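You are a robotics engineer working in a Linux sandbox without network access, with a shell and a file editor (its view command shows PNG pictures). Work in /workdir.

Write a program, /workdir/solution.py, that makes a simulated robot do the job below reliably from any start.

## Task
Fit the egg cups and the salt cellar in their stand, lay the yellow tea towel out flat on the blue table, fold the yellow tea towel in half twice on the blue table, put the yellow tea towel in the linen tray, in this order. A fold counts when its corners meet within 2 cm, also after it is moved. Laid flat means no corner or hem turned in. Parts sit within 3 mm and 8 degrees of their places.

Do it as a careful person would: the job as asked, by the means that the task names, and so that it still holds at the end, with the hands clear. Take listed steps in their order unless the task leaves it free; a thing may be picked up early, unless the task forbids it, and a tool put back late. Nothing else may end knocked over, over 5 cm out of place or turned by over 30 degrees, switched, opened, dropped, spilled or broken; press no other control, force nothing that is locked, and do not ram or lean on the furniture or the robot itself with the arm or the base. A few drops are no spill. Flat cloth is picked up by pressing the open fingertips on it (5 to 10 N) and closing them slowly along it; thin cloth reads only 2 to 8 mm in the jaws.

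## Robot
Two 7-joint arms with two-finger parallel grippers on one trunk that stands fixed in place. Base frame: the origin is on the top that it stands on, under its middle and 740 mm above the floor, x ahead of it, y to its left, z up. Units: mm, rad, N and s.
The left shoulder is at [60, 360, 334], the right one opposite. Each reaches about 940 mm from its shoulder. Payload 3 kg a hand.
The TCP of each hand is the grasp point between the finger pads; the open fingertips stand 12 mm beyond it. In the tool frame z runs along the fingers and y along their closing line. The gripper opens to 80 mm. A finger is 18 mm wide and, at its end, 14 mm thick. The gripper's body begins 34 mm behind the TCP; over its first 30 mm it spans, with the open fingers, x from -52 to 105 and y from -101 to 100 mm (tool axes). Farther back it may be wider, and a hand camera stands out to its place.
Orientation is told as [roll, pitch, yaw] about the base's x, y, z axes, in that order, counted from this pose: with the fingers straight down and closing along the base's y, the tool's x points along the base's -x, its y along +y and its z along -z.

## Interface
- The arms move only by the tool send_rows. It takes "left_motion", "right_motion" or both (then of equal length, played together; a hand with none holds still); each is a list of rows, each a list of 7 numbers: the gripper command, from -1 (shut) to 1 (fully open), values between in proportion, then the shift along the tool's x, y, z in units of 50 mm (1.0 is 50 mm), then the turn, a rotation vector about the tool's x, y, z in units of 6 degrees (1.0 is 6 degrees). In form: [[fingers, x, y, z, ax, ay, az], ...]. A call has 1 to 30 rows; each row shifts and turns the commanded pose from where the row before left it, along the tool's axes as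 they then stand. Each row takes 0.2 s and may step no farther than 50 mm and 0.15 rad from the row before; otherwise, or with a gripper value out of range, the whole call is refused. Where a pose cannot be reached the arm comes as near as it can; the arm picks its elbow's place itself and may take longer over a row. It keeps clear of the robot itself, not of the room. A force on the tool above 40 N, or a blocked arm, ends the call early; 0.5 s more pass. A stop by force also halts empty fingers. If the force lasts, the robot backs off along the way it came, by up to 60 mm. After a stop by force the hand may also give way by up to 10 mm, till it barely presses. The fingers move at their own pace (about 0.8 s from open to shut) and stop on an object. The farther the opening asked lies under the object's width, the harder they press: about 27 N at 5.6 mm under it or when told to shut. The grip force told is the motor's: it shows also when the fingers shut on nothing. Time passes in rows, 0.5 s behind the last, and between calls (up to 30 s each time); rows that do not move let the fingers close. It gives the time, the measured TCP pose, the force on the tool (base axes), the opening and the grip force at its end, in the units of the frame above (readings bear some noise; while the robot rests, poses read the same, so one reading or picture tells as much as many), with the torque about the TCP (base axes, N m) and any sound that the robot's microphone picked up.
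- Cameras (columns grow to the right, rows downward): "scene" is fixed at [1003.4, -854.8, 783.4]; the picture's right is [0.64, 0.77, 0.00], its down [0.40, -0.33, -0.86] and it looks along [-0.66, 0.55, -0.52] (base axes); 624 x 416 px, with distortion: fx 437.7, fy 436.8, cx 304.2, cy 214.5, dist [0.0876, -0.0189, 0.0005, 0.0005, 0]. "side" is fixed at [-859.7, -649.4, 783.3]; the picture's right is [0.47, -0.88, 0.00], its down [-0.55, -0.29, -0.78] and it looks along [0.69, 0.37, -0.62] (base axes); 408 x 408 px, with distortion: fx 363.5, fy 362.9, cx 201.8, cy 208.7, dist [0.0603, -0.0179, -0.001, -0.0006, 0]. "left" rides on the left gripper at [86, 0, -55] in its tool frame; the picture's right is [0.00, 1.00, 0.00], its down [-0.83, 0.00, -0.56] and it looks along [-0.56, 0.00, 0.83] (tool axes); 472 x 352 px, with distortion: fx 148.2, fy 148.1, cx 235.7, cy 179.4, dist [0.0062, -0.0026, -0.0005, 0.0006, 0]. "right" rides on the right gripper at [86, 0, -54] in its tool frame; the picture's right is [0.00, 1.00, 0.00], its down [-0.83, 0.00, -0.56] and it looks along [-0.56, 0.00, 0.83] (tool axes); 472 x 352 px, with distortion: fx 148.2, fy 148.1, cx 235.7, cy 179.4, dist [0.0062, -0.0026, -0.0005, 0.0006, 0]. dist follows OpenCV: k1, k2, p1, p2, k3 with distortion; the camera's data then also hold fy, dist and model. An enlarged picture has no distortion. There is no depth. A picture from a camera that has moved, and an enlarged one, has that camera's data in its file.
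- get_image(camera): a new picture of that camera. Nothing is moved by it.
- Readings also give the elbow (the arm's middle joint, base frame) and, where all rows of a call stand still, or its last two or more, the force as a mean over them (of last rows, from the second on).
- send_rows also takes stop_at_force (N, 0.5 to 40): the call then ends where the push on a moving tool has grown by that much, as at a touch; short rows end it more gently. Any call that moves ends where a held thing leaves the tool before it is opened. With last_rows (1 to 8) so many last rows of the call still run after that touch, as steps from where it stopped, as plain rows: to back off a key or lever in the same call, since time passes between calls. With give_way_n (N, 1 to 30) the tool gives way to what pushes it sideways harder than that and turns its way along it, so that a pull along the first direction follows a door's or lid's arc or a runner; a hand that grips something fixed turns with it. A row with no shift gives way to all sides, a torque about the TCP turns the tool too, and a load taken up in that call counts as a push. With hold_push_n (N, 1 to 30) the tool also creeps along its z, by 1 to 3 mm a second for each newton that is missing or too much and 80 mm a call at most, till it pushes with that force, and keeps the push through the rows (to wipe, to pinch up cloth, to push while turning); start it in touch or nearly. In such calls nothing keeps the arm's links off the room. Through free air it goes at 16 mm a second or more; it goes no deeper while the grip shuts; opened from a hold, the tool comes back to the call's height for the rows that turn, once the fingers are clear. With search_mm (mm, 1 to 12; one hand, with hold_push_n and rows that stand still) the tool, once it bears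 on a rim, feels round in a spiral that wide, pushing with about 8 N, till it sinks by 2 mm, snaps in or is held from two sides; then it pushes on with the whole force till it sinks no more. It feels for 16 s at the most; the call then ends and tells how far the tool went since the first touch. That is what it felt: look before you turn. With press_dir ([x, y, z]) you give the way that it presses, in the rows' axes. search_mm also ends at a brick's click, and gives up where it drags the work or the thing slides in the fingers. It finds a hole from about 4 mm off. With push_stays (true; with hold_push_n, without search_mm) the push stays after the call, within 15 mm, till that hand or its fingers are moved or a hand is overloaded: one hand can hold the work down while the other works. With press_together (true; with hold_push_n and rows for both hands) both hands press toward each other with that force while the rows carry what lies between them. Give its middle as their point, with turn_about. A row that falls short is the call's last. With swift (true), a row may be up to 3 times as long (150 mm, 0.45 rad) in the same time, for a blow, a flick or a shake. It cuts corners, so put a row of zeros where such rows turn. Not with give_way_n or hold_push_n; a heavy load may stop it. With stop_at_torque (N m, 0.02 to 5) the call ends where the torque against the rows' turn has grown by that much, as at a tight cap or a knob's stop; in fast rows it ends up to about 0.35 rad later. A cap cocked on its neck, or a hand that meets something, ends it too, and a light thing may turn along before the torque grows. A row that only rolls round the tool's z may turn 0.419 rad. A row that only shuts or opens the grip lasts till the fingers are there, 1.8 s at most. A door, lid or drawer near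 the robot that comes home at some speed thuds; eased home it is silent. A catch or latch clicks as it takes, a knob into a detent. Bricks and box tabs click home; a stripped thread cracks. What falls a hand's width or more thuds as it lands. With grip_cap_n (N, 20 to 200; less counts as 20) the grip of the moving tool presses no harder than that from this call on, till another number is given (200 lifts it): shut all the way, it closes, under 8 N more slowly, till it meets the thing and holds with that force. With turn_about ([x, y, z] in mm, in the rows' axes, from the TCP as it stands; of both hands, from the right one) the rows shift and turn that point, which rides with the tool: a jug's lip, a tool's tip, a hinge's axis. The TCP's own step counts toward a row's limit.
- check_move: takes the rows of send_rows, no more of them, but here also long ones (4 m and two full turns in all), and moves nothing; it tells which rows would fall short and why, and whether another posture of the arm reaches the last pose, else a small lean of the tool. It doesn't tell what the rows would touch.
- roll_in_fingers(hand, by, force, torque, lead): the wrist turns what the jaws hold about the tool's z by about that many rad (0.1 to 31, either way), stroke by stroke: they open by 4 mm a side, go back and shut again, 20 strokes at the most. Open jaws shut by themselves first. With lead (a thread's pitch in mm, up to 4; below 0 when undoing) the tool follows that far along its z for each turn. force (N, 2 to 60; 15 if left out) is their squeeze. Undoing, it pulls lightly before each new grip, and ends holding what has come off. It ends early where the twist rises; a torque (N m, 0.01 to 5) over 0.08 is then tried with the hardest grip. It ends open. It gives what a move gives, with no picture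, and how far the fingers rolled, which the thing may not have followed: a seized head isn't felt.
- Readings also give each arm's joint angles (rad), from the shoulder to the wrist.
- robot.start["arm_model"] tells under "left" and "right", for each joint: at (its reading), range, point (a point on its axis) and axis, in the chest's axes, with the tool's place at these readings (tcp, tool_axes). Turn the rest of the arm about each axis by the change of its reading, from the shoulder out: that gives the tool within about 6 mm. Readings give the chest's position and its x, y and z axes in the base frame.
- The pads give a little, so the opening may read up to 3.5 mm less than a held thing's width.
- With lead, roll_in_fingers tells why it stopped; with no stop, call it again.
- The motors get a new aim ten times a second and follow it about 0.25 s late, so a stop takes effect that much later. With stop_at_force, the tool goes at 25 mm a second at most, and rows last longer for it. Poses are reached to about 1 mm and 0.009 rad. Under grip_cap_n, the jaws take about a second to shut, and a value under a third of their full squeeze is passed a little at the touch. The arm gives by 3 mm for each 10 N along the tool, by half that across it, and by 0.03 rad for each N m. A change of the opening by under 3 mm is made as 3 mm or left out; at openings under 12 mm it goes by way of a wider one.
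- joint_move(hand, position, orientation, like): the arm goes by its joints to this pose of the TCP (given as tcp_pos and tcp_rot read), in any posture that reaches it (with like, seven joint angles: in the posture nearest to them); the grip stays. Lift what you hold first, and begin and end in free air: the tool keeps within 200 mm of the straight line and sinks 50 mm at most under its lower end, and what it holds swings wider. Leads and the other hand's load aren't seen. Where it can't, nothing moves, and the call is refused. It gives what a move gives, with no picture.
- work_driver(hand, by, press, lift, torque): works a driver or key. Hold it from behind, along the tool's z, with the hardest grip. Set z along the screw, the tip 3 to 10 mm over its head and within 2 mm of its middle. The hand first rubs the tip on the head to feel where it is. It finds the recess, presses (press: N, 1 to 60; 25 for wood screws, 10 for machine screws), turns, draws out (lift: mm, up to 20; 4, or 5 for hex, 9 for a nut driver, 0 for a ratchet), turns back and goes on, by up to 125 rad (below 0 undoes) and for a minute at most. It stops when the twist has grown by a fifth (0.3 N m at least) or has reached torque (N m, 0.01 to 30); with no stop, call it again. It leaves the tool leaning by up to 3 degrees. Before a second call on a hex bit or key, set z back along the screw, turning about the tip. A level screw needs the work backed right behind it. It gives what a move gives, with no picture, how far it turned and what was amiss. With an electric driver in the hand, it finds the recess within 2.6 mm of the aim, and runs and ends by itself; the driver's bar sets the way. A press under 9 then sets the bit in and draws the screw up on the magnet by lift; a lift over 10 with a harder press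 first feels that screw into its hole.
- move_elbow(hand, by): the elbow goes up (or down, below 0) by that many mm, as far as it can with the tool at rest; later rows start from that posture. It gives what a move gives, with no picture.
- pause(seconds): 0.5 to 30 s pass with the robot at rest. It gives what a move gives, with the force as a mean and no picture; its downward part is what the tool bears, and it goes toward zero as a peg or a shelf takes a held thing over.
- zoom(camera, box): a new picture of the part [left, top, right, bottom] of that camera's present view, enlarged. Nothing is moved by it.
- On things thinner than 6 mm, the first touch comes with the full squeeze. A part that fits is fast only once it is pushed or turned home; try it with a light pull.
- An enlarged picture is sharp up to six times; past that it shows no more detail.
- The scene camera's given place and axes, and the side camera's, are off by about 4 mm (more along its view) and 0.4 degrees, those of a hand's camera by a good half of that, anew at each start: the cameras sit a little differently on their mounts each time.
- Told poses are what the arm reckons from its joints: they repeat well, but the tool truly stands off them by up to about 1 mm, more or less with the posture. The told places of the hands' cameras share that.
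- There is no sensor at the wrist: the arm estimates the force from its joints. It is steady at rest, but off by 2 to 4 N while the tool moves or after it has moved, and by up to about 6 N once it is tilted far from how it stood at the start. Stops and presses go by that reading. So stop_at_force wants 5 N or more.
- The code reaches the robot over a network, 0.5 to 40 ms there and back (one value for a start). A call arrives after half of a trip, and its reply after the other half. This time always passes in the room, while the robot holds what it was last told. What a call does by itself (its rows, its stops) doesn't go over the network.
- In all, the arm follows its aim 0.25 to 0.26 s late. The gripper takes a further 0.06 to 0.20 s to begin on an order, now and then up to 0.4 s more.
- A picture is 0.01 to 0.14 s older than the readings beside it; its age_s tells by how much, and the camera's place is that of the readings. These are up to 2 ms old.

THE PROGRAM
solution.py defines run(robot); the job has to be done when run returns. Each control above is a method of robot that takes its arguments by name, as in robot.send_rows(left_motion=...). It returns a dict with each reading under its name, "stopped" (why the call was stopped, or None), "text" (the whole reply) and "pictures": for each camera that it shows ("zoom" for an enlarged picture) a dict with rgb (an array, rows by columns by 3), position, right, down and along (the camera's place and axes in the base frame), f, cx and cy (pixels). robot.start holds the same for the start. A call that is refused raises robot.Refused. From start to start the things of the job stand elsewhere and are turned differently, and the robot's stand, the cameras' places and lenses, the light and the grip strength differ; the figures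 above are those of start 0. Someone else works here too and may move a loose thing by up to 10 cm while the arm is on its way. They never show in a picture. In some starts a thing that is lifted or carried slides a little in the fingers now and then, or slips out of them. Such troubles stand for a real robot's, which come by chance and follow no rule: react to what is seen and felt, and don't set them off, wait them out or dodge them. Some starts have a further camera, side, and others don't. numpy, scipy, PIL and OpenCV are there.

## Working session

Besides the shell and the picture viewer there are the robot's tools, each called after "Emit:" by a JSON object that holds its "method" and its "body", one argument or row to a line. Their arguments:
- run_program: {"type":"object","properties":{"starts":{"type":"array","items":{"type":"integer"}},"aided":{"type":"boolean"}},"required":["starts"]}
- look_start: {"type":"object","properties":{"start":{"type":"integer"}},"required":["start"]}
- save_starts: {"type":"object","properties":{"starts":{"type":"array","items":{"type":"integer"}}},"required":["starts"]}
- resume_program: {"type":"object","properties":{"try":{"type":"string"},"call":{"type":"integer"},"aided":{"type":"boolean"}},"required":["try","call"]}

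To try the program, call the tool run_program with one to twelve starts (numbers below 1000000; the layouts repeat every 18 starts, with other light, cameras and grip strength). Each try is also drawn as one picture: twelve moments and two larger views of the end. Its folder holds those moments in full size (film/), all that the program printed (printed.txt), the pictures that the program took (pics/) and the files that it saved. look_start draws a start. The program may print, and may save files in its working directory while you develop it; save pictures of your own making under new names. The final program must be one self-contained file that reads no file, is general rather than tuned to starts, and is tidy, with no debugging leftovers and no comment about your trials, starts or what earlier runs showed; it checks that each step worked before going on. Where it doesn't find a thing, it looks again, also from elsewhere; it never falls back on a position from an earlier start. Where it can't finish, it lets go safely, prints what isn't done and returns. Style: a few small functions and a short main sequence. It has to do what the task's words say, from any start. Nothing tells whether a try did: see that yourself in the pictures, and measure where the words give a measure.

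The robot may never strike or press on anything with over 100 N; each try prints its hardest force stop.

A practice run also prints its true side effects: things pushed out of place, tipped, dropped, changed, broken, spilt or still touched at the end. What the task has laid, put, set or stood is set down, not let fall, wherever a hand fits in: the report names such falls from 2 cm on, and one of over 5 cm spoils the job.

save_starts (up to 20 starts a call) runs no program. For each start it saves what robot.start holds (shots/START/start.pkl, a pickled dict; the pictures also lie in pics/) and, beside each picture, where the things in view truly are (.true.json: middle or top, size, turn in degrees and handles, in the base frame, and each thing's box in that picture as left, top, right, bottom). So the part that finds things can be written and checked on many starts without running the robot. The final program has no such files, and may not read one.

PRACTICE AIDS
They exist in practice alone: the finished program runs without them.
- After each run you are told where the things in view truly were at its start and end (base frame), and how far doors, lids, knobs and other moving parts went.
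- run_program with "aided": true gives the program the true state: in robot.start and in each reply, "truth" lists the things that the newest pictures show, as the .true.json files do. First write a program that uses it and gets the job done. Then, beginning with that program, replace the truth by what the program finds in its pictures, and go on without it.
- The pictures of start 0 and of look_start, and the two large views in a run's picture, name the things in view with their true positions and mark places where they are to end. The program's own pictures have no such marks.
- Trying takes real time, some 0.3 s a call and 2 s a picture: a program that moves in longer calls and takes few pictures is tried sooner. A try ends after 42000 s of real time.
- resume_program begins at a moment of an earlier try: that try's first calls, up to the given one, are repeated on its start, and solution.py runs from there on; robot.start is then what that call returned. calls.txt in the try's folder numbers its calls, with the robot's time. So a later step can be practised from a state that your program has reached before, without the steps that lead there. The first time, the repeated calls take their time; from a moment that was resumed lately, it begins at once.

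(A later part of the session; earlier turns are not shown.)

```bash
cd /workdir/dev; cat parts/e2_parts.py parts/e3_fit.py parts/f1_tray.py
```

```text
# ---------------------------------------------------------------- seeing the cups and the salt cellar

def probe(view, grid, floor, offsets):
    """The colours at points set off from a grid: away from the camera, to its left and up. Also, where all are seen."""
    away = unit(grid - view.position[:2])[..., None, :]
    offsets = np.asarray(offsets, float)
    points = grid[..., None, :] + away * offsets[:, :1] + across(away) * offsets[:, 1:2]
    colour, seen = view.sample(lifted(points, floor + offsets[:, 2]))
    return colour, seen.all(-1)


def rings(radii, z, angles):
    return np.vstack([lifted(radius * heading(angles), z) for radius in radii])


def cup_score(view, grid, floor):
    """How much each point looks like the place of an egg cup: a white rim that is darker within."""
    colour, seen = probe(view, grid, floor, rings((17.5, 21.5, 26), 52, np.arange(12) * np.pi / 6))
    inner, rim, outer = np.split(colour, 3, axis=-2)
    paler = np.tanh(np.minimum(rim[..., 0] - inner[..., 0], length((rim - outer)[..., :2])) / 0.2)
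    return (paler.mean(-1) - paler.std(-1) / 2) * seen * (abs(rim[..., 1:].mean(-2)).max(-1) < 0.4)


def salt_score(view, grid, floor):
    """How much each point looks like the place of the salt cellar: a barrel, bluer than the table, under a metal cap."""
    barrel = [(-14, 0, 33), (-13, 0, 43), (-12, 0, 51), (-10, 7, 48), (-10, -7, 48), (-11, 8, 38), (-11, -8, 38)]
    beside = [(0, v, z) for v in (-19, 19) for z in (22, 32, 42)]
    foot_and_cap = [(-19, 0, 0), (-16, 9, 0), (-16, -9, 0), (-11, 0, 62), (-9, 6, 61), (-9, -6, 61)]
    colour, seen = probe(view, grid, floor, barrel + beside + foot_and_cap)
    around = colour[..., 7:, 1].reshape(*seen.shape, 4, 3).mean(-1).min(-1, keepdims=True)
    around = np.minimum(around, np.percentile(view.colour[..., 1], 20) + 0.1 + 0.3 * (floor > 0))
    return np.tanh((around - colour[..., :7, 1]).mean(-1) / 0.3) * seen


class Kind:
    """A kind of part: how it is told and how surely, where it is gripped, and the radii of its foot and its hole."""

    def __init__(self, name, score, doubt, height, grip, opening, foot, hole):
        self.name, self.score, self.doubt, self.height, self.grip = name, score, doubt, height, grip
        self.opening, self.foot, self.hole = opening, foot, hole

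    def find(self, view, grid, floor):
        """The points of a grid where such a part stands, each with its score; the plainest first."""
        scores = self.score(view, grid, floor)
        found = []
        while scores.max() > 0.45:
            near = length(grid - grid.reshape(-1, 2)[scores.argmax()])
            weights = np.maximum(0, scores - 0.85 * scores.max()) * (near < 15)
            found.append((scores.max(), (grid * weights[..., None]).sum((0, 1)) / weights.sum()))
            scores[near < 46] = 0
        return found

    def balls(self, xy, floor):
        radius = 24.0 if self is CUP else 16.0
        return np.array([(*xy, floor + z, radius) for z in (radius, self.height + 3 - radius)])


CUP = Kind("an egg cup", cup_score, doubt=4.5, height=52.0, grip=45.0, opening=66.0, foot=16.0, hole=17.5)
SALT = Kind("the salt cellar", salt_score, doubt=7.0, height=70.0, grip=62.0, opening=52.0, foot=12.5, hole=14.0)
STAND_TOP, HOLE_FLOOR = 16.0, 8.0


def round_edge(view, guess, reach, z, radius, spread, weights=None):
    """The middle of a round edge, told from its side toward the camera: by any change, or by these weights of colour."""
    grid = lattice(guess - reach, guess + reach, reach / 24)
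    colour, _ = probe(view, grid, z, rings((radius - 0.5, radius + 0.5), 0, np.pi + np.linspace(-spread, spread, 25)))
    change = np.subtract(*np.split(colour, 2, axis=-2))
    scores = np.tanh((length(change[..., :2]) if weights is None else change @ weights) / 0.15).mean(-1)
    return grid.reshape(-1, 2)[ndimage.gaussian_filter(scores, 1).argmax()]


def square(xy, reach, z):
    return lifted(xy + QUARTERS * reach, z)


def holes_of(stand, kind):
    centre, angle = stand
    return centre + turned(QUARTERS * 40 if kind is CUP else np.zeros((1, 2)), angle)


class Part:
    def __init__(self, kind, xy, floor=0.0):
        self.kind, self.xy, self.floor = kind, xy, floor


class Setting:
    """The stand, the parts that sit in it and those that do not, as far as the views show them."""

    def __init__(self, table, views):
        grid = table.at(lattice((-260, -615), (370, 200), 2.0))
        off_tray = lambda points: inside(table.of(points), *table.tray, TRAY_HALF) < -20
        *self.stand, plain = STAND.find(views, lambda g, _: (inside(table.of(g), 0, 0, TABLE_HALF) > 40) & off_tray(g))
        floor = np.where(inside(grid, *self.stand, STAND.half) > 0, HOLE_FLOOR, 0.0)[..., None]
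        parts = []
        for kind, count in ((CUP, 4), (SALT, 1)):
            count += len(parts)
            sightings = [(score - length(xy - view.position[:2]) / 3000, xy)
                         for view in views for score, xy in kind.find(view, grid, floor)]
            for _, xy in sorted(sightings, key=lambda sighting: -sighting[0]):
                if len(parts) < count and off_tray(xy) and all(length(xy - p.xy) > 35 for p in parts):
                    seated = length(holes_of(self.stand, kind) - xy).min() < kind.doubt + 4
                    parts.append(Part(kind, xy, HOLE_FLOOR if seated else STAND_TOP * (inside(xy, *self.stand, STAND.half) > 0)))
        self.seated = [p for p in parts if p.floor == HOLE_FLOOR]
        self.loose = [p for p in parts if p.floor != HOLE_FLOOR]
        self.whole = plain > 0.3 and len(parts) == 5

    def things(self, but=None):
        return [p.kind.balls(p.xy, p.floor) for p in self.loose + self.seated if p is not but]

    def free_holes(self, kind):
        return [hole for hole in holes_of(self.stand, kind) if all(length(hole - p.xy) > 25 for p in self.seated)]


def survey_parts(rig, table, first):
    """Looks at the parts from more and more sides, till all of them are found."""
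    rest(rig, table, "left")
    foot = table.of(SHOULDER["right"])
    way = angle_of(np.array([100.0, -200.0]) - foot)
    field = lifted(table.at([(x, y) for x in (-150, 380) for y in (-600, 0)]))
    views = []
    for turn in np.roll((0.0, -0.9, 1.2, 0.5, -0.45), first):
        if hover(rig, table, "right", foot + 310 * heading(way + turn), 380, way + turn + np.pi):
            views.append(look(rig, "right", field))
            setting = Setting(table, views)
            if setting.whole:
                return setting
    if not views:
        raise Trouble("the right arm cannot get over the parts")
    return Setting(table, views + fixed_views(rig, field))


# ---------------------------------------------------------------- fitting the parts in their stand

PITCHES = np.array([0.0, 0.2, -0.2, 0.4, -0.4, 0.6, -0.6, 0.8, -0.8])
FITTING_PITCHES = 4
NEAREST_HOLE = 160.0


class Reach:
    """A way for a hand to come down on a point: its pose there, its posture above, and what that costs."""

    def __init__(self, hand, low, joints, cost):
        self.hand, self.low, self.joints, self.cost = hand, low, joints, cost

    def approach(self, rig, table):
        rest(rig, table, OTHER[self.hand])
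        if not travel(rig, table, self.hand, self.joints):
            return False
        self.low[3] = wrap(self.low[3], rig.aim[self.hand][3])
        return rig.can({self.hand: [self.low]})


def backed(low):
    """A pose above another, from which the fingers point at it."""
    return shifted(low, dz=80.0) - np.concatenate([85 * axes_of(low)[..., :2, 2], 0 * low[..., 2:]], -1)


def reaches(rig, table, hand, xy, z, things, slant=False, pitches=PITCHES):
    """For each pitch of the hand, the best way to come down on a point: straight down or, slanting, along the fingers."""
    low = np.array([pitched(xy, z, yaw, pitch) for pitch in pitches for yaw in YAWS])
    ways = np.stack([backed(low), low] if slant else [shifted(low, dz=80.0), low, backed(low)], 1)
    joints, costs = Space(table, hand, rest_posture(table, OTHER[hand]), things).best_postures(ways)
    costs = costs + np.nan_to_num(abs(joints[:, 6] - joints_of(rig, hand)[6])) + 15 * np.repeat(abs(pitches), len(YAWS))
    best = costs.reshape(len(pitches), -1).argmin(1) + np.arange(len(pitches)) * len(YAWS)
    return [Reach(hand, low[k], joints[k], costs[k]) for k in best]


def free_spot(table, setting, part):
    """A bare place on the table that both hands reach with ease."""
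    grid = lattice((100, -200), (320, 200), 10.0).reshape(-1, 2)
    others = [p.xy for p in setting.loose + setting.seated if p is not part] + [*holes_of(setting.stand, CUP)]
    room = np.minimum(length(grid[:, None] - table.of(others)).min(1), 30 - inside(grid, *table.tray, TRAY_HALF))
    return table.at(grid[np.argmin(length(grid - [200, -50]) + 5 * np.maximum(0, 130 - room))])


def choose_reaches(rig, table, setting, part, hole):
    """Ways to take a part and bring it to a hole or, if that is too awkward, to a free spot. The best come first."""
    kind, things, spot = part.kind, setting.things(part), free_spot(table, setting, part)
    options = []
    for hand in HANDS:
        idle = 8 * (length(joints_of(rig, hand) - rest_posture(table, hand)) < 0.2)
        takes = reaches(rig, table, hand, part.xy, part.floor + kind.grip, things, slant=True)
        if hole is not None:
            puts = reaches(rig, table, hand, hole, HOLE_FLOOR + kind.grip, things, pitches=PITCHES[:FITTING_PITCHES])
            options += [(take.cost + put.cost + idle, take, put, True) for take, put in zip(takes, puts)]
        if length(spot - part.xy) > 40:
            puts = reaches(rig, table, hand, spot, kind.grip, things)
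            options += [(take.cost + put.cost + idle + 40, take, put, False) for take, put in zip(takes, puts)]
    return [option[1:] for option in sorted(options, key=lambda option: option[0]) if option[0] < 160]


def look_closely(rig, hand, part, reach):
    """Where a part stands, if it is still within that reach of where it was seen."""
    view = look(rig, hand, square(part.xy, reach + 45, 30))
    found = part.kind.find(view, lattice(part.xy - reach, part.xy + reach, 0.6), part.floor)
    if not found:
        raise Trouble(f"{part.kind.name} is no longer where it was")
    return found[0][1]


def take_part(rig, part, reach):
    hand, low, high = reach.hand, reach.low, rig.aim[reach.hand]
    low[:2] = part.xy = look_closely(rig, hand, part, 28.0)
    rig.opening[hand] = part.kind.opening
    rig.go({hand: [shifted(low, *(-45 * axes_of(low)[:, 2]))]}, step=16.0)
    if rig.move({hand: [low]}, stop_at_force=10.0):
        raise Trouble(f"the fingers met something on their way to {part.kind.name}")
    rig.grip([hand], 0.0)
    rig.go({hand: [shifted(low, dz=14), high]}, step=24.0)
    check_part(rig, hand)


def check_part(rig, hand):
    if rig.width(hand) < 15:
        raise Trouble("the part is not in the fingers")


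def release_part(rig, hand, kind):
    """Opens the fingers and takes them up along their own line."""
    low = rig.aim[hand] = rig.measured(hand)
    rig.grip([hand], min(rig.width(hand) + 12, kind.opening))
    rig.go({hand: [shifted(low, dz=24), backed(low)]}, step=24.0)


def set_down(rig, hand, kind, low):
    """Lowers a part till it stands on whatever is under it."""
    rig.move({hand: [shifted(low, dz=14)]}, step=24.0, stop_at_force=12.0)
    rig.move({hand: [shifted(low, dz=-1)]}, step=3.0, stop_at_force=6.0)
    release_part(rig, hand, kind)


def refit_stand(rig, hand, setting):
    view = look(rig, hand, square(setting.stand[0], 90, STAND_TOP))
    centre, angle, plain = STAND.fit([view], *setting.stand)
    if plain < 0.25 or length(centre - setting.stand[0]) > 18:
        raise Trouble("the stand is no longer where it was")
    setting.stand = centre, angle
    return view


def nearest(points, xy):
    return points[np.argmin(length(points - xy))]


def seat_part(rig, setting, kind, reach):
    """Brings the foot of the part over its hole, by seeing the two together, and lowers it in."""
    hand, low, hang = reach.hand, reach.low, kind.grip
    view = refit_stand(rig, hand, setting)
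    hole = round_edge(view, nearest(holes_of(setting.stand, kind), low[:2]), 6.0, STAND_TOP, kind.hole, 2.2, [-1.0, 0.0, 0.0])
    tcp = rig.measured(hand)
    offset = round_edge(look(rig, hand, square(tcp[:2], 30, tcp[2] - hang)), tcp[:2], 8.0, tcp[2] - hang, kind.foot, 1.3) - tcp[:2]
    for attempt in range(4):
        rig.go({hand: [np.r_[hole - offset, STAND_TOP + hang + 10, low[3:]]]}, step=20.0)
        check_part(rig, hand)
        hole = round_edge(look(rig, hand, square(hole, 30, STAND_TOP)), hole, 3.0, STAND_TOP, kind.hole, 1.2, [-1.0, 0.0, 0.0])
        aim = np.r_[hole - offset + 1.2 * (attempt > 0) * heading(low[3] + 2.1 * attempt), STAND_TOP + hang + 3, low[3:]]
        rig.go({hand: [aim]}, step=4.0)
        rig.aim[hand] = rig.measured(hand)
        rig.move({hand: [aim, shifted(aim, dz=HOLE_FLOOR - STAND_TOP - 3.5)]}, step=2.0, stop_at_force=6.0)
        if rig.measured(hand)[2] - hang < HOLE_FLOOR + 3:
            break
    release_part(rig, hand, kind)
    refit_stand(rig, hand, setting)
    part = Part(kind, nearest(holes_of(setting.stand, kind), hole), HOLE_FLOOR)
    seen = look_closely(rig, hand, part, 14.0)
    if length(seen - part.xy) < kind.doubt:
        setting.seated.append(part)
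    else:
        setting.loose.insert(0, Part(kind, seen, STAND_TOP - 3))


def move_part(rig, table, setting, part, hole):
    """Takes a part to a hole or, with none or if it cannot go there directly, to a free spot."""
    for take, put, direct in choose_reaches(rig, table, setting, part, hole)[:8]:
        space = Space(table, take.hand, rest_posture(table, OTHER[take.hand]))
        if space.way(take.joints, put.joints) and take.approach(rig, table):
            break
    else:
        raise Trouble(f"no arm can get at {part.kind.name}")
    hand, kind = take.hand, part.kind
    take_part(rig, part, take)
    try:
        if not put.approach(rig, table):
            raise Trouble(f"the arm cannot bring {kind.name} to its place")
        check_part(rig, hand)
        if direct:
            setting.loose.remove(part)
            return seat_part(rig, setting, kind, put)
    except Trouble:
        if rig.holds(hand) and take.approach(rig, table):
            set_down(rig, hand, kind, take.low)
        raise
    set_down(rig, hand, kind, put.low)
    part.xy, part.floor = put.low[:2], 0.0


def ease_stand(rig, table, setting):
    """Draws the stand a little away from an arm's foot, if its holes are too near that for any hand."""
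    centre, angle = setting.stand
    foot = nearest(np.array([SHOULDER[h][:2] for h in HANDS]), centre)
    way = unit(centre - foot)
    shift = min(NEAREST_HOLE - length(holes_of(setting.stand, CUP) - foot).min(), 42 - table.eased)
    if shift < 8 or setting.seated:
        return
    for part in setting.loose:
        if inside(part.xy, centre + shift * way, angle, STAND.half) > -(35 if part.kind is CUP else 75):
            move_part(rig, table, setting, part, None)
    point = centre + 42 * heading(wrap(angle, angle_of(way), np.pi / 2))
    options = [r for h in HANDS for r in reaches(rig, table, h, point, STAND_TOP + 13, setting.things(), pitches=PITCHES[:1])]
    reach = next((r for r in sorted(options, key=lambda r: r.cost) if r.cost < 160 and r.approach(rig, table)), None)
    if reach:
        hand = reach.hand
        refit_stand(rig, hand, setting)
        rig.opening[hand] = 0.0
        rig.go({hand: [shifted(reach.low, dz=3)]}, step=16.0)
        rig.move({hand: [shifted(reach.low, dz=-3)]}, step=1.0, stop_at_force=5.0)
        rig.move({hand: [rig.aim[hand]] * 3 + [shifted(rig.aim[hand], *(shift * way * k)) for k in np.linspace(0.1, 1, 10)]}, hold_push_n=7.0)
        drawn = (rig.measured(hand) - reach.low)[:2]
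        rig.aim[hand] = rig.measured(hand)
        rig.grip([hand], 0.0)
        rig.shift([hand], dz=110, step=24.0)
        rig.grip([hand], CUP.opening)
        setting.stand, table.eased = (centre + drawn, angle), table.eased + length(drawn)
        refit_stand(rig, hand, setting)


def fill_stand(rig, table):
    """Fits all the parts, the cups first and beginning with the holes nearest to the right arm's foot."""
    setting = survey_parts(rig, table, 0)
    for attempt in range(1, 8):
        try:
            ease_stand(rig, table, setting)
            for _ in range(10):
                if not setting.loose:
                    break
                part = min(setting.loose, key=lambda p: (-p.floor, p.kind is SALT, length(p.xy - setting.stand[0])))
                hole = nearest(np.array(setting.free_holes(part.kind)), part.xy if part.floor else SHOULDER["right"][:2])
                move_part(rig, table, setting, part, hole)
        except Trouble as trouble:
            print("Looking again, because", trouble)
            for hand in HANDS:
                if rig.aim[hand][2] < 120:
                    release_part(rig, hand, CUP)
        setting = survey_parts(rig, table, attempt // 2)
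        if len(setting.seated) == 5:
            table.stand, table.obstacles = setting.stand, np.vstack([table.obstacles, *setting.things()])
            return
    raise Trouble("not all the parts sit in their stand")


# ---------------------------------------------------------------- moving the tray

TRAY_ASIDE = np.array([180.0, 538.0, 0.0])
TRAY_FLOOR = 5.0


def see_tray(rig, table):
    """Looks down on the tray, from further places if it is not where it was."""
    centre, angle = table.tray
    for spot in (centre, (150.0, 380.0), (150.0, 150.0)):
        if hover(rig, table, "left", np.maximum(spot, (120, 0)), 350, -np.pi / 2):
            view = look(rig, "left", square(table.at(spot), 260, 15))
            found = TRAY.fit([view], table.at(centre), angle + table.angle)
            if found[2] < 0.6:
                found = TRAY.find([view], lambda grid, _: length(table.of(grid) - centre) < 170)
            if found[2] > 0.4:
                table.tray = table.of(found[0]), wrap(found[1] - table.angle, angle, np.pi)
                return view
    raise Trouble("the tray is not to be seen")


def rim_poses(table, places):
    """The left hand's poses on the rim of a long side while the tray goes through places: x, y and turn."""
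    options = []
    for turn, pitch, along in itertools.product((0.0, np.pi), (0.0, 0.15, -0.2, -0.4), (0.0, 40.0, 80.0)):
        points = table.at([place[:2] + turned((along, -113.0), place[2]) for place in places])
        yaws = places[:, 2] + table.angle + turn
        middles = bearing("left", points) - 0.785
        yaws = yaws + 2 * np.pi * np.round((middles - yaws).mean() / (2 * np.pi))
        poses = np.array([pitched(point, 26.0, yaw, pitch) for point, yaw in zip(points, yaws)])
        crowding = 45 - gap(hand_balls(poses[:, :3], axes_of(poses)), np.vstack([MAST_BALLS, foot_balls("left")]))
        cost = strain("left", poses) + np.maximum(0, crowding) + 200 * np.maximum(0, abs(yaws - middles) - 2.4)
        options.append((cost.max() + 20 * abs(pitch) + along / 10, poses))
    return min(options, key=lambda option: option[0])[1]


def slide_tray(rig, table, *places):
    """Takes the tray by its rim and slides it through places, as often as it takes to get it to the last one."""
    hand = "left"
    rest(rig, table, "right")
    for _ in range(5):
        see_tray(rig, table)
        miss = np.r_[table.tray] - places[-1]
        if length(miss[:2]) < 9 and abs(miss[2]) < 0.06:
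            return
        places = places if length(miss[:2]) > 60 else places[-1:]
        corners = np.array([np.r_[table.tray], *places])
        way = np.vstack([np.linspace(a, b, 4, endpoint=False) for a, b in zip(corners, corners[1:])] + [corners[-1]])
        poses = rim_poses(table, way)
        joints, costs = present_space(rig, table, hand).best_postures(shifted(poses[0], dz=100)[None, None])
        if not np.isfinite(costs[0]) or not travel(rig, table, hand, joints[0]):
            break
        poses[:, 3] += wrap(poses[0, 3], rig.aim[hand][3]) - poses[0, 3]
        rig.opening[hand] = 44.0
        rig.go({hand: [shifted(poses[0], dz=26)]}, step=18.0)
        if not rig.move({hand: [poses[0]]}, stop_at_force=10.0):
            rig.grip([hand], 0.0)
            if rig.holds(hand):
                rig.move({hand: list(poses[1:])}, step=16.0)
                table.tray = (way[k := length(poses - rig.aim[hand]).argmin(), :2], way[k, 2])
            rig.aim[hand] = rig.measured(hand)
            rig.grip([hand], 24.0)
        rig.rise([hand], 130, step=26.0)
    raise Trouble("the tray cannot be brought to its place")
```

```bash
cd /workdir/dev; cat parts/f2_towel.py parts/g_main.py
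```

```text
# ---------------------------------------------------------------- seeing the towel

TOWEL = np.array([350.0, 505.0])
FRONT, MIDDLE = TABLE_HALF[0], 100.0


class Patch:
    """The points of the table's frame that the towel covers. Corners go: near left, far left, far right, near right."""

    def __init__(self, grid, mask, colour):
        self.points = grid[mask]
        self.area = mask.sum() * (grid[1, 0, 0] - grid[0, 0, 0]) ** 2
        if self.area < 1500:
            raise Trouble("the towel is not to be seen")
        self.edge = grid[mask & ~ndimage.binary_erosion(mask)]
        self.tips = np.array([self.farthest(way) for way in QUARTERS])
        self.turn = angle_of(across(self.tips[2:].sum(0) - self.tips[:2].sum(0)))
        self.corners = np.array([self.corner(tip, way) for tip, way in zip(self.tips, QUARTERS)])
        self.near, self.far = self.corners[[0, 3]].mean(0), self.corners[[1, 2]].mean(0)
        slope = np.dot(np.dstack(np.gradient(ndimage.gaussian_filter(colour[..., 1], 1)))[mask], [1, 1j])
        self.weave = slope ** 4 / np.maximum(abs(slope), 1e-6) ** 2

    def farthest(self, way, foot=None):
        """The end that lies farthest along a way; given an arm's foot, within that arm's reach."""
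        beyond = 0.0 if foot is None else np.maximum(0, abs(length(self.edge - foot) - 470) - 280)
        return self.edge[np.argmax(self.edge @ unit(way) - 3 * beyond)]

    def corner(self, tip, way):
        """Where the two edges beside a tip would meet."""
        local = turned(self.edge - tip, -self.turn) * way
        beside = (local > -20) & (abs(local[:, ::-1] + 55) < 30)
        return tip + turned(way * (local * beside).sum(0) / np.maximum(beside.sum(0), 1), self.turn)

    def inward(self, tip):
        return unit(self.points[length(self.points - tip) < 50].mean(0) - tip)

    def runs_along(self, point, way):
        """How well the checks round a point run along that way."""
        return (self.weave[length(self.points - point) < 50].sum() * np.exp(-4j * angle_of(way))).real

    def misfit(self, size):
        """How far the corners lie from those of such a rectangle."""
        corners, ideal = self.corners - self.corners.mean(0), QUARTERS * size / 2
        turn = np.arctan2((across(ideal) * corners).sum(), (ideal * corners).sum())
        return length(turned(ideal, turn) - corners).max()

    def is_flat(self, slack):
        whole = length(self.tips - self.corners).max() < 10 + 2 * slack and self.area > 0.96 * TOWEL.prod()
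        return whole and self.misfit(TOWEL) < 8 + slack


def towel_on_table(rig, table, hands=HANDS):
    """The towel, as those hands see it from where they are."""
    views = []
    for h in hands:
        y = table.of(rig.aim[h])[1]
        field = [(x, y + SIDE[h] * dy) for x in (-110, 400) for dy in (-215 if len(hands) > 1 else -290, 150)]
        views.append(look(rig, h, lifted(table.at(field))))
        views[-1].position[:2] -= turned(rig.camera_error[h], rig.aim[h][3])
    grid = lattice((-160, -330), (FRONT - 1, 560), 2.0)
    colour, seen = top_view(views, lifted(table.at(grid), 3.0))
    free = seen & (inside(grid, *table.tray, TRAY_HALF) < -5) & (inside(table.at(grid), *table.stand, STAND.half) < -8)
    yellow = (free & (colour[..., 1] > 0.6) & (colour[..., 2] > 0.25)).astype(np.uint8)
    cloth = (free & (colour[..., 1] > 0.25)).astype(np.uint8) & cv2.dilate(yellow, disc(14))
    return Patch(grid, main_part(cv2.morphologyEx(cloth, cv2.MORPH_OPEN, disc(1)), yellow), colour)


def check_cameras(rig, table):
    """Finds how far off the hands' cameras see the towel under them, from two looks with a quarter turn between."""
    first = dict(rig.aim)
    windows = {h: lifted(lattice(p[:2] - 60, p[:2] + 60, 1.0), 3.0) for h, p in first.items()}

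    def checks():
        return {h: look(rig, h, w[::20, ::20].reshape(-1, 3)).sample(w)[0][..., 1].copy() for h, w in windows.items()}

    before = checks()
    rig.go({h: [table.pose(h, table.of(p), p[2], p[3] - table.angle + np.pi / 2)] for h, p in first.items()})
    for h, after in checks().items():
        match = cv2.matchTemplate(after, before[h][14:-14, 14:-14], cv2.TM_CCOEFF_NORMED)
        weights = np.maximum(0, match - match.max() + 0.02)
        shift = turned(np.array(ndimage.center_of_mass(weights)) - 14, -first[h][3])
        if match.max() > 0.7:
            rig.camera_error[h] = -(shift + across(shift)) / 2
    rig.go({h: [p] for h, p in first.items()})


def survey(rig, table, hands=HANDS, middle=MIDDLE):
    """Looks down on the towel from over its two ends."""
    lift(rig, table, hands, 130)
    goals = {h: table.pose(h, (190, middle + 215 * SIDE[h]), 300, -SIDE[h] * np.pi / 2) for h in hands}
    for h in hands:
        if length(rig.aim[h][:2] - goals[h][:2]) > 450:
            hover(rig, table, h, table.of(goals[h]), 300, -SIDE[h] * np.pi / 2)
    rig.go({h: [goal] for h, goal in goals.items()})
    rig.raise_elbows(hands)
    for h in hands:
        straighten(rig, table, h)
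    return towel_on_table(rig, table, hands)


def towel_in_heap(rig, table):
    """The towel as the right hand sees it beside the table."""
    grid = lattice((-400, -1300), (420, -450), 3.0)
    colour, seen = look(rig, "right").sample(lifted(table.at(grid), 6.0))
    colour = colour - np.median(colour[seen], axis=0) * [0, 1, 1]
    yellow = (seen & (colour[..., 1] > 0.05) & (colour[..., 2] > 0.2)).astype(np.uint8)
    yellow = cv2.morphologyEx(yellow, cv2.MORPH_OPEN, disc(1))
    return Patch(grid, main_part(cv2.morphologyEx(yellow, cv2.MORPH_CLOSE, disc(6)), yellow), colour)


# ---------------------------------------------------------------- handling the towel

def pinch(rig, table, spots, opening, layers=1, force=5.0, roll=0.0, sweep=0.0, wary=False):
    """Presses the open fingertips on the cloth, closes them slowly and lifts it a little. Tells whether that worked.

    Each hand has a spot: its point, and the way along which it closes. With roll, the finger that this way
    points from is the lower one; with sweep, the other one does that much more of the closing.
    """
    poses, drift = {}, {}
    for h, (point, way) in spots.items():
        yaw = wrap(angle_of(way) + np.pi / 2, rig.aim[h][3] - table.angle, np.pi)
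        poses[h] = table.pose(h, point, 15, yaw)
        poses[h][2] = tip_drop(poses[h]) + 2.5 + 1.2 * layers
        poses[h][4:] += roll * way @ table.axes
        drift[h] = lifted(sweep / 2 * way @ table.axes)
        rig.opening[h] = opening
    rig.go({h: [shifted(p, dz=85)] for h, p in poses.items()})
    rig.raise_elbows(poses)
    if wary:
        rig.move({h: [p] for h, p in poses.items()}, stop_at_force=10.0)
    else:
        rig.go({h: [shifted(p, dz=25)] for h, p in poses.items()}, step=20.0)
        rig.move({h: [p] for h, p in poses.items()}, step=6.0)
    for _ in range(3):
        widths = [opening] * 4 + [*np.linspace(opening, 12, int(opening / 4) - 2), 0, 0] if opening > 16 else [0]
        if not rig.jaws(dict.fromkeys(poses, widths), drift, hold_push_n=force):
            break
        opening = min(rig.width(h) for h in poses)
    rig.rise(poses, 40)
    return all(rig.holds(h) for h in poses)


def pinch_tip(rig, table, hand, patch, tip, depth=22.0, opening=50.0):
    """Takes a pointed end of the towel between the fingers."""
    inward = patch.inward(tip)
    point = tip + depth * inward
    rig.opening[hand] = opening
    rig.go({hand: [table.pose(hand, point, 130, table.facing(hand, point, angle_of(inward)))]})
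    return pinch(rig, table, {hand: (point, across(inward))}, opening)


def take_tip(rig, table, hand, way, depth, opening, patch=None, middle=MIDDLE):
    """Takes the end of the towel that lies farthest along a way, a little deeper after each miss."""
    for attempt in range(4):
        patch = patch if patch and not attempt else survey(rig, table, [hand], middle)
        if pinch_tip(rig, table, hand, patch, patch.farthest(way, table.of(SHOULDER[hand])), depth + 4 * attempt, opening):
            return
        let_go(rig, table, [hand])
    raise Trouble("a corner of the towel cannot be picked up")


def hold(rig, table):
    """The middle, the span and the turn of the line between the hands."""
    left, right = table.of(rig.aim["left"]), table.of(rig.aim["right"])
    return (left + right) / 2, length(left - right), wrap(angle_of(left - right) - np.pi / 2)


def check_hold(rig, hands=HANDS):
    if not all(rig.holds(h) for h in hands):
        raise Trouble("the towel slipped out of the fingers")


def stretch(rig, table, most):
    """Draws the hands apart till the towel is taut. Tells their span."""
    centre, span, turn = hold(rig, table)
    z = rig.aim["left"][2]
    rig.move({h: [p] for h, p in table.pair(centre, span + 10, z, turn).items()}, step=3.0)
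    rig.move({h: [p] for h, p in table.pair(centre, most, z, turn).items()}, step=10.0, stop_at_force=6.0)
    check_hold(rig)
    return hold(rig, table)[1]


def lay(rig, table, span, profile, y=MIDDLE, step=32.0):
    """Takes the hands, side by side, through a list of x and z."""
    follow(rig, [table.pair(np.array([x, y]), span, z) for x, z in profile], step)
    check_hold(rig)


def let_go(rig, table, hands=HANDS, opening=40.0, away=(0.0, 0.0)):
    """Lowers the hands that hold the towel, opens them, draws them away and lifts them."""
    held = [h for h in hands if rig.holds(h) and rig.aim[h][2] > 46]
    if held:
        rig.go({h: [np.r_[p[:3], rig.aim[h][3], p[4:]]] for h in held
                for p in [table.pose(h, table.of(rig.aim[h]), 45, rig.aim[h][3] - table.angle)]}, step=30.0)
    rig.grip(hands, opening)
    if any(away):
        rig.shift(hands, *np.array(away) @ table.axes, 15, step=24.0)
    lift(rig, table, hands, 130)


# ---------------------------------------------------------------- laying the towel out

def fetch_towel(rig, table):
    """Takes the towel from its heap, by the end that is nearest to the blue table, and draws it onto that."""
    hand = "right"
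    foot = table.of(SHOULDER[hand])
    for attempt in range(6):
        spot = np.array([20.0 - 60 * (attempt % 3), -830.0])
        if not hover(rig, table, hand, spot, 330, angle_of(spot - foot)):
            continue
        heap = towel_in_heap(rig, table)
        from_middle = heap.edge - heap.points.mean(0)
        awkward = np.maximum(0, abs(length(heap.edge - foot) - 450) - 220)
        tip = heap.edge[np.argmax(length(from_middle) + 0.6 * from_middle @ unit((1.0, 1.0)) - 3 * awkward)]
        inward = heap.inward(tip)
        point = tip + (24 + 8 * attempt) * inward
        radial = angle_of(point - foot)
        yaw = radial + np.clip(wrap(angle_of(inward) - radial, 0, np.pi), -0.6, 0.6)
        rig.go({hand: [table.pose(hand, point, 170, yaw)]})
        if pinch(rig, table, {hand: (point, across(heading(yaw)))}, 56.0, layers=2, wary=True) and carry_over(rig, table):
            return let_go(rig, table, [hand], 80.0, (-45.0, 0.0))
        rig.grip([hand], 56.0)
        lift(rig, table, [hand], 200)
    raise Trouble("the towel cannot be picked up")


def carry_over(rig, table):
    """Lifts the towel clear of everything, and draws it over the front edge. Tells whether it came off its heap."""
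    hand = "right"
    out, radius = heading(bearing(hand, rig.aim[hand])), length(rig.aim[hand][:2] - SHOULDER[hand][:2])
    lift(rig, table, [hand], 200)
    rig.go({hand: [pose(SHOULDER[hand][:2] + out * r, z, rig.aim[hand][3], out * lean)
                   for r, z, lean in ((max(340, radius - 60), 480, 0.1), (400, 740, 0.5))]})
    if not rig.holds(hand):
        return False
    rig.raise_elbows([hand])
    swing(rig, hand, table.pose(hand, (FRONT + 45, -70), 700, 1.2, True), 440, 750)
    rig.go({hand: [table.pose(hand, xy, z, 1.2, z > 100) for xy, z in
                   (((FRONT + 55, 120), 450), ((FRONT + 50, 150), 330), ((60, 50), 300), ((25, 40), 130))]}, step=42.0)
    check_hold(rig, [hand])
    return True


def hold_corners(rig, table, patch, way):
    """Gets two corners into the hands and tells their span: the lowest point of the hanging towel is always a corner."""
    for attempt in range(4):
        rig.go({"right": [table.pose("right", (230, -260), 330, np.pi / 2, True)]})
        take_tip(rig, table, "left", way, 22.0, 50.0, patch, 0.0)
        lift(rig, table, ["left"], 150)
        rig.go({"left": [table.pose("left", xy, z, -1.0, True) for xy, z in (((200, 60), 480), ((230, -40), 670))]})
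        rig.raise_elbows(["left"])
        rig.go({"left": [table.pose("left", xy, z, -1.0, True) for xy, z in (((235, -50), 610), ((130, 350), 340))]}, 40.0)
        check_hold(rig, ["left"])
        take_tip(rig, table, "right", (0.25, -1.0), 22.0, 50.0)
        lift(rig, table, ["right"], 120)
        follow(rig, [table.pair(np.array([190.0, MIDDLE]), 380, 340)])
        rig.raise_elbows()
        span = stretch(rig, table, 585)
        if span > 455:
            return span
        lay(rig, table, span - 20, [(90, 300), (300, 110)])
        let_go(rig, table)
        patch, way = survey(rig, table), (-1.0, 0.5 - attempt % 2)
    raise Trouble("two corners of the towel cannot be got")


def drop_end(rig, table, hand):
    rig.shift([hand], *np.array([-10.0, -25.0 * SIDE[hand]]) @ table.axes, -25)
    let_go(rig, table, [hand])


def hold_long_edge(rig, table, span):
    """Lays the towel down as it hangs from its diagonal, and takes the upper of its two flaps by the long edge."""
    lay(rig, table, span - 12, [(80, 310), (90, 265), (210, 170), (325, 75)])
    rig.raise_elbows()
    drop_end(rig, table, "left")
    patch = survey(rig, table, ["left"], 40.0)
    ways = {h: (-0.9, 0.45 * SIDE[h]) for h in HANDS}
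    tips = {h: patch.farthest(ways[h]) for h in HANDS}
    ends = {"left": patch.farthest((0.3, 1.0)), "right": table.of(rig.aim["right"])}
    overlap = (tips["left"] + tips["right"]) / 2 + [150, 0]
    if max(HANDS, key=lambda h: patch.runs_along(overlap, ends[h] - tips[h])) == "left":
        take_tip(rig, table, "left", ways["left"], 33.0, 44.0, patch, 40.0)
    else:
        take_tip(rig, table, "left", (0.3, 1.0), 22.0, 50.0, patch)
        drop_end(rig, table, "right")
        take_tip(rig, table, "right", ways["right"], 33.0, 44.0)
    check_hold(rig)


def lay_out(rig, table, inward):
    """Lets the towel hang from the long edge between the hands, and lays it down by drawing it along."""
    lift(rig, table, HANDS, 90)
    follow(rig, [table.pair(np.array([200.0, MIDDLE]), min(hold(rig, table)[1], 430), 390)])
    rig.raise_elbows()
    span = stretch(rig, table, 496) - 14
    if span < 420:
        raise Trouble("the hands do not hold the long edge of the towel")
    if inward:
        lay(rig, table, span, [(FRONT + 50, 390), (FRONT + 50, 190), (FRONT - 15, 165), (85, 60), (40, 30), (25, 22)])
    else:
        lay(rig, table, span, [(0, 390), (-20, 355), (35, 318), (310, 50), (340, 22)])
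    smooth_out(rig, table, np.array([-1.0 if inward else 1.0, 0.0]))


def smooth_out(rig, table, way):
    """Lets go of the corners and rubs their hems outward."""
    way = way @ table.axes
    rig.move({h: [np.r_[rig.aim[h][:2], tip_drop(rig.aim[h]) + 3, rig.aim[h][3:]]] for h in HANDS}, step=3.0)
    rig.grip(HANDS, 30.0)
    rig.move({h: [shifted(p, *way * by) for by in (0, 0, 0, 0, -14, 18)] for h, p in rig.aim.items()}, step=7.0, hold_push_n=4.0)
    rig.aim.update({h: rig.measured(h) for h in HANDS})
    rig.rise(HANDS, 30)


def pinch_corners(rig, table, patch, far):
    """Takes the two near or the two far corners."""
    for attempt in range(4):
        ends = dict(zip(HANDS, patch.tips[[1, 2] if far else [0, 3]]))
        along = unit(ends["right"] - ends["left"])
        inward = across(along) * (-1 if far else 1)
        spots = {h: (ends[h] + SIDE[h] * along * (13 + 4 * attempt) + inward * 21, inward) for h in HANDS}
        rig.go({h: [table.pose(h, spots[h][0], 130, angle_of(along * SIDE[h]))] for h in HANDS})
        if pinch(rig, table, spots, 50.0 + 2 * attempt, roll=0.025):
            return
        let_go(rig, table)
        patch = survey(rig, table)
    raise Trouble("the corners of the towel cannot be picked up")


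def flatten(rig, table, patch, way):
    """Lays the towel out flat, however it lies on the table."""
    span = hold_corners(rig, table, patch, way)
    if span > 520:
        hold_long_edge(rig, table, span)
    lay_out(rig, table, True)
    for slack in (0.0, 2.0, 4.0):
        patch = survey(rig, table)
        if patch.is_flat(slack):
            return patch
        if patch.area < 0.85 * TOWEL.prod() or slack == 4:
            break
        pinch_corners(rig, table, patch, True)
        lay_out(rig, table, False)
        pinch_corners(rig, table, survey(rig, table), False)
        lay_out(rig, table, True)
    raise Trouble("the towel does not lie flat")


# ---------------------------------------------------------------- folding the towel and putting it away

FOLD_MIDDLE = 28.0
CLOSING = [70, 60, 50, 40, 30, 20, 12, 0, 0]


def pinch_middle(rig, table, patch):
    """Takes the flat towel by the line that halves it, with the left hand near and the right one far."""
    for attempt in range(3):
        way = unit(patch.far - patch.near)
        near, far = patch.near + way * (14 + 3 * attempt), patch.far - way * (14 + 3 * attempt)
        follow(rig, [table.pair((near + far) / 2, length(far - near), 200, turn) for turn in (0.4, 0.8, 1.2, 1.57)])
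        if pinch(rig, table, {"left": (near, across(way)), "right": (far, across(way))}, 58.0 - 6 * (attempt % 2)):
            return
        let_go(rig, table)
        patch = survey(rig, table)
        if patch.misfit(TOWEL) > 14:
            break
    raise Trouble("the towel cannot be picked up by its middle")


def lay_hanging(rig, table, drop, end):
    """Lifts the towel, which hangs that far, out beyond the front edge and draws it in over that, to that point."""
    centre, span, turn = hold(rig, table)
    follow(rig, [table.pair(centre, span + 2, z, turn) for z in (drop / 2, drop + 45)])
    rig.raise_elbows()
    (x, y), out = end, np.array([FRONT + 55, end[1]])
    follow(rig, [table.pair(centre + (out - centre) * k * k, span + 2, drop + 45, turn * (1 - k))
                 for k in np.linspace(0, 1, 7)[1:]], 40.0)
    rig.raise_elbows()
    check_hold(rig)
    lay(rig, table, span + 2, [(out[0], drop * 0.53), (FRONT - 10, drop * 0.43), (x + 70, 55), (x + 20, 30), (x, 22)], y, 28.0)
    rig.grip(HANDS, 22.0)
    rig.shift(HANDS, *np.array([-36.0, 0.0]) @ table.axes, 14, step=10.0)


def fold_once(rig, table, patch):
    """Folds the flat towel. The fold ends as its near edge, and its open edge stands a little over the table's."""
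    pinch_middle(rig, table, patch)
    lay_hanging(rig, table, TOWEL[1] / 2, (FRONT - 205, FOLD_MIDDLE))
    patch = survey(rig, table, middle=FOLD_MIDDLE + 10)
    if patch.misfit(np.array([222.0, TOWEL[0]])) > 10:
        raise Trouble("the first fold is not true")
    return patch


def edge_pose(table, x, y, z, opening):
    """A pose of the right hand from beyond the front edge, with the tip of its lower finger at that point."""
    xy = table.at((FRONT + x, y))
    p = pose(xy, z, wrist_yaw("right", xy, np.pi / 2 + table.angle), -0.8 * table.axes[0])
    return shifted(p, *axes_of(p) @ [0.0, opening / 2, -12.0])


def grip_edge(rig, table, y):
    """Takes both layers of the edge that stands over, by their faces."""
    hand = "right"
    joints, costs = present_space(rig, table, hand).best_postures(edge_pose(table, 30, y, 90, 80)[None, None])
    if not np.isfinite(costs[0]) or not travel(rig, table, hand, joints[0]):
        raise Trouble("the right arm cannot get to the table's edge")
    rig.opening[hand] = 80.0
    rig.go({hand: [edge_pose(table, 85, y, 15, 80)]})
    rig.go({hand: [edge_pose(table, x, y, -38, 80) for x in (50, 10)]}, step=15.0)
    rig.go({hand: [edge_pose(table, 10, y, 5, 80)]}, step=6.0)
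    rig.jaws({hand: CLOSING}, {hand: axes_of(rig.aim[hand])[:, 1] / 2})
    check_hold(rig, [hand])


def fold_again(rig, table, patch):
    """Folds the doubled towel. A pinch would miss its lower layer, so a ridge is first raised in both from the edge."""
    way, y = unit(patch.far - patch.near), patch.far[1]
    near = patch.near + 13 * way
    grip_edge(rig, table, y)
    rig.go({"left": [table.pose("left", near, 200, 0.0)]})
    if not pinch(rig, table, {"left": (near, across(way))}, 58.0, layers=2):
        raise Trouble("the fold cannot be picked up")
    rig.go({"right": [edge_pose(table, x, y, 37, 0) for x in (2, -25)],
            "left": [shifted(rig.aim["left"], *x * table.axes[0], -3) for x in (-7, -35)]}, step=12.0)
    rig.grip(["right"], 24.0)
    rig.shift(["right"], *50 * table.axes[0], 8, step=15.0)
    near = table.of(rig.aim["left"])
    far = near + 222 * unit((FRONT - 25, y) - near)
    rig.opening["right"] = 80.0
    rig.go({"right": [edge_pose(table, 30, y, 90, 0), table.pose("right", far + [20, 0], 80, np.pi)]})
    rig.go({"right": [table.pose("right", far, 26, np.pi)]}, step=20.0)
    rig.jaws({"right": CLOSING})
    rig.shift(["right"], dz=25)
    check_hold(rig)
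    lay_hanging(rig, table, TOWEL[0] / 2, (FRONT - 165, MIDDLE))
    patch = survey(rig, table)
    if patch.misfit(TOWEL / 2) > 10:
        raise Trouble("the second fold is not true")
    return patch


def pinch_fold(rig, table, patch):
    """Takes the folded towel by the ends of its fold, which is its near edge; the upper finger keeps the top layer taut."""
    along = unit(patch.corners[3] - patch.corners[0])
    inward = across(along)
    spots = {}
    for h, corner, inset in zip(HANDS, patch.corners[[0, 3]], (26, -14)):
        point = corner + along * inset
        beside = patch.edge[abs((patch.edge - point) @ along) < 10]
        spots[h] = (point + inward * (((beside - point) @ inward).min() + 13), inward)
    rig.go({h: [table.pose(h, spots[h][0], 130, angle_of(along * SIDE[h]))] for h in HANDS})
    return pinch(rig, table, spots, 42.0, layers=4, roll=0.09, sweep=-1.5)


def load_tray(rig, table, patch):
    """Brings the tray up behind the folded towel and draws that in over the rim."""
    along = unit(patch.corners[0] - patch.corners[3])
    beside = np.r_[patch.near + across(along) * (TRAY_HALF[1] + 38), angle_of(along)]
    slide_tray(rig, table, (165.0, 455.0, 0.4), (110.0, 445.0, np.pi / 2), (70.0, 410.0, np.pi / 2), beside)
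    for _ in range(3):
        patch = survey(rig, table)
        if patch.misfit(TOWEL / 2) > 12:
            raise Trouble("the towel is no longer folded true")
        if pinch_fold(rig, table, patch):
            break
        let_go(rig, table, opening=24.0)
    check_hold(rig)
    centre, angle = table.tray
    span = hold(rig, table)[1] + 2
    follow(rig, [table.pair(centre + turned((-6.0, inward), angle), span, z, angle - np.pi / 2)
                 for inward, z in ((-140, 85), (-80, 95), (20, 70), (60, 45), (78, 28))], 20.0)
    check_hold(rig)
    rig.grip(HANDS, 22.0)
    rig.rise(HANDS, 100)


# ---------------------------------------------------------------- the job

def find_towel(rig, table, attempt):
    """The towel on the blue table, fetched there if need be, and the way in which to look for a corner of it."""
    try:
        patch = survey(rig, table)
        if patch.area > 12000:
            return patch, heading(2.4 * attempt - 1.6)
    except Trouble:
        pass
    rest(rig, table, "left")
    fetch_towel(rig, table)
    return survey(rig, table), (1.0, 0.25)


def drop_towel(rig, table):
    """Puts down what the hands hold of the towel, well inside the table, and lifts them."""
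    held = [h for h in HANDS if rig.holds(h)]
    inward = max([table.of(rig.aim[h])[0] - 170 for h in held], default=0.0)
    if inward > 0:
        places = {h: table.of(rig.aim[h]) for h in HANDS}
        rig.move({h: [table.pose(h, xy - [x, 0], max(rig.aim[h][2], 300), rig.aim[h][3] - table.angle, True)
                      for x in (0, inward)] for h, xy in places.items()})
    with contextlib.suppress(Trouble):
        let_go(rig, table)
    rig.grip(HANDS, 40.0)
    rig.move({h: [shifted(p, dz=max(0.0, 160 - p[2]))] for h, p in rig.aim.items()}, step=24.0)


def put_towel_away(rig, table):
    """Lays the towel out, folds it twice and puts it in the tray; if anything goes wrong, it begins again."""
    for attempt in range(8):
        try:
            slide_tray(rig, table, TRAY_ASIDE)
            flatten(rig, table, *find_towel(rig, table, attempt))
            check_cameras(rig, table)
            patch = fold_once(rig, table, towel_on_table(rig, table))
            return load_tray(rig, table, fold_again(rig, table, patch))
        except Trouble as trouble:
            print("Beginning again with the towel, because", trouble)
            drop_towel(rig, table)
    raise Trouble("the towel is not folded and in the tray")


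def do_job(rig):
    table = find_table(rig)
    fill_stand(rig, table)
    see_tray(rig, table)
    home = np.r_[table.tray]
    try:
        put_towel_away(rig, table)
    finally:
        slide_tray(rig, table, (160.0, 280.0, home[2]), home)
        rest(rig, table, "left")
```

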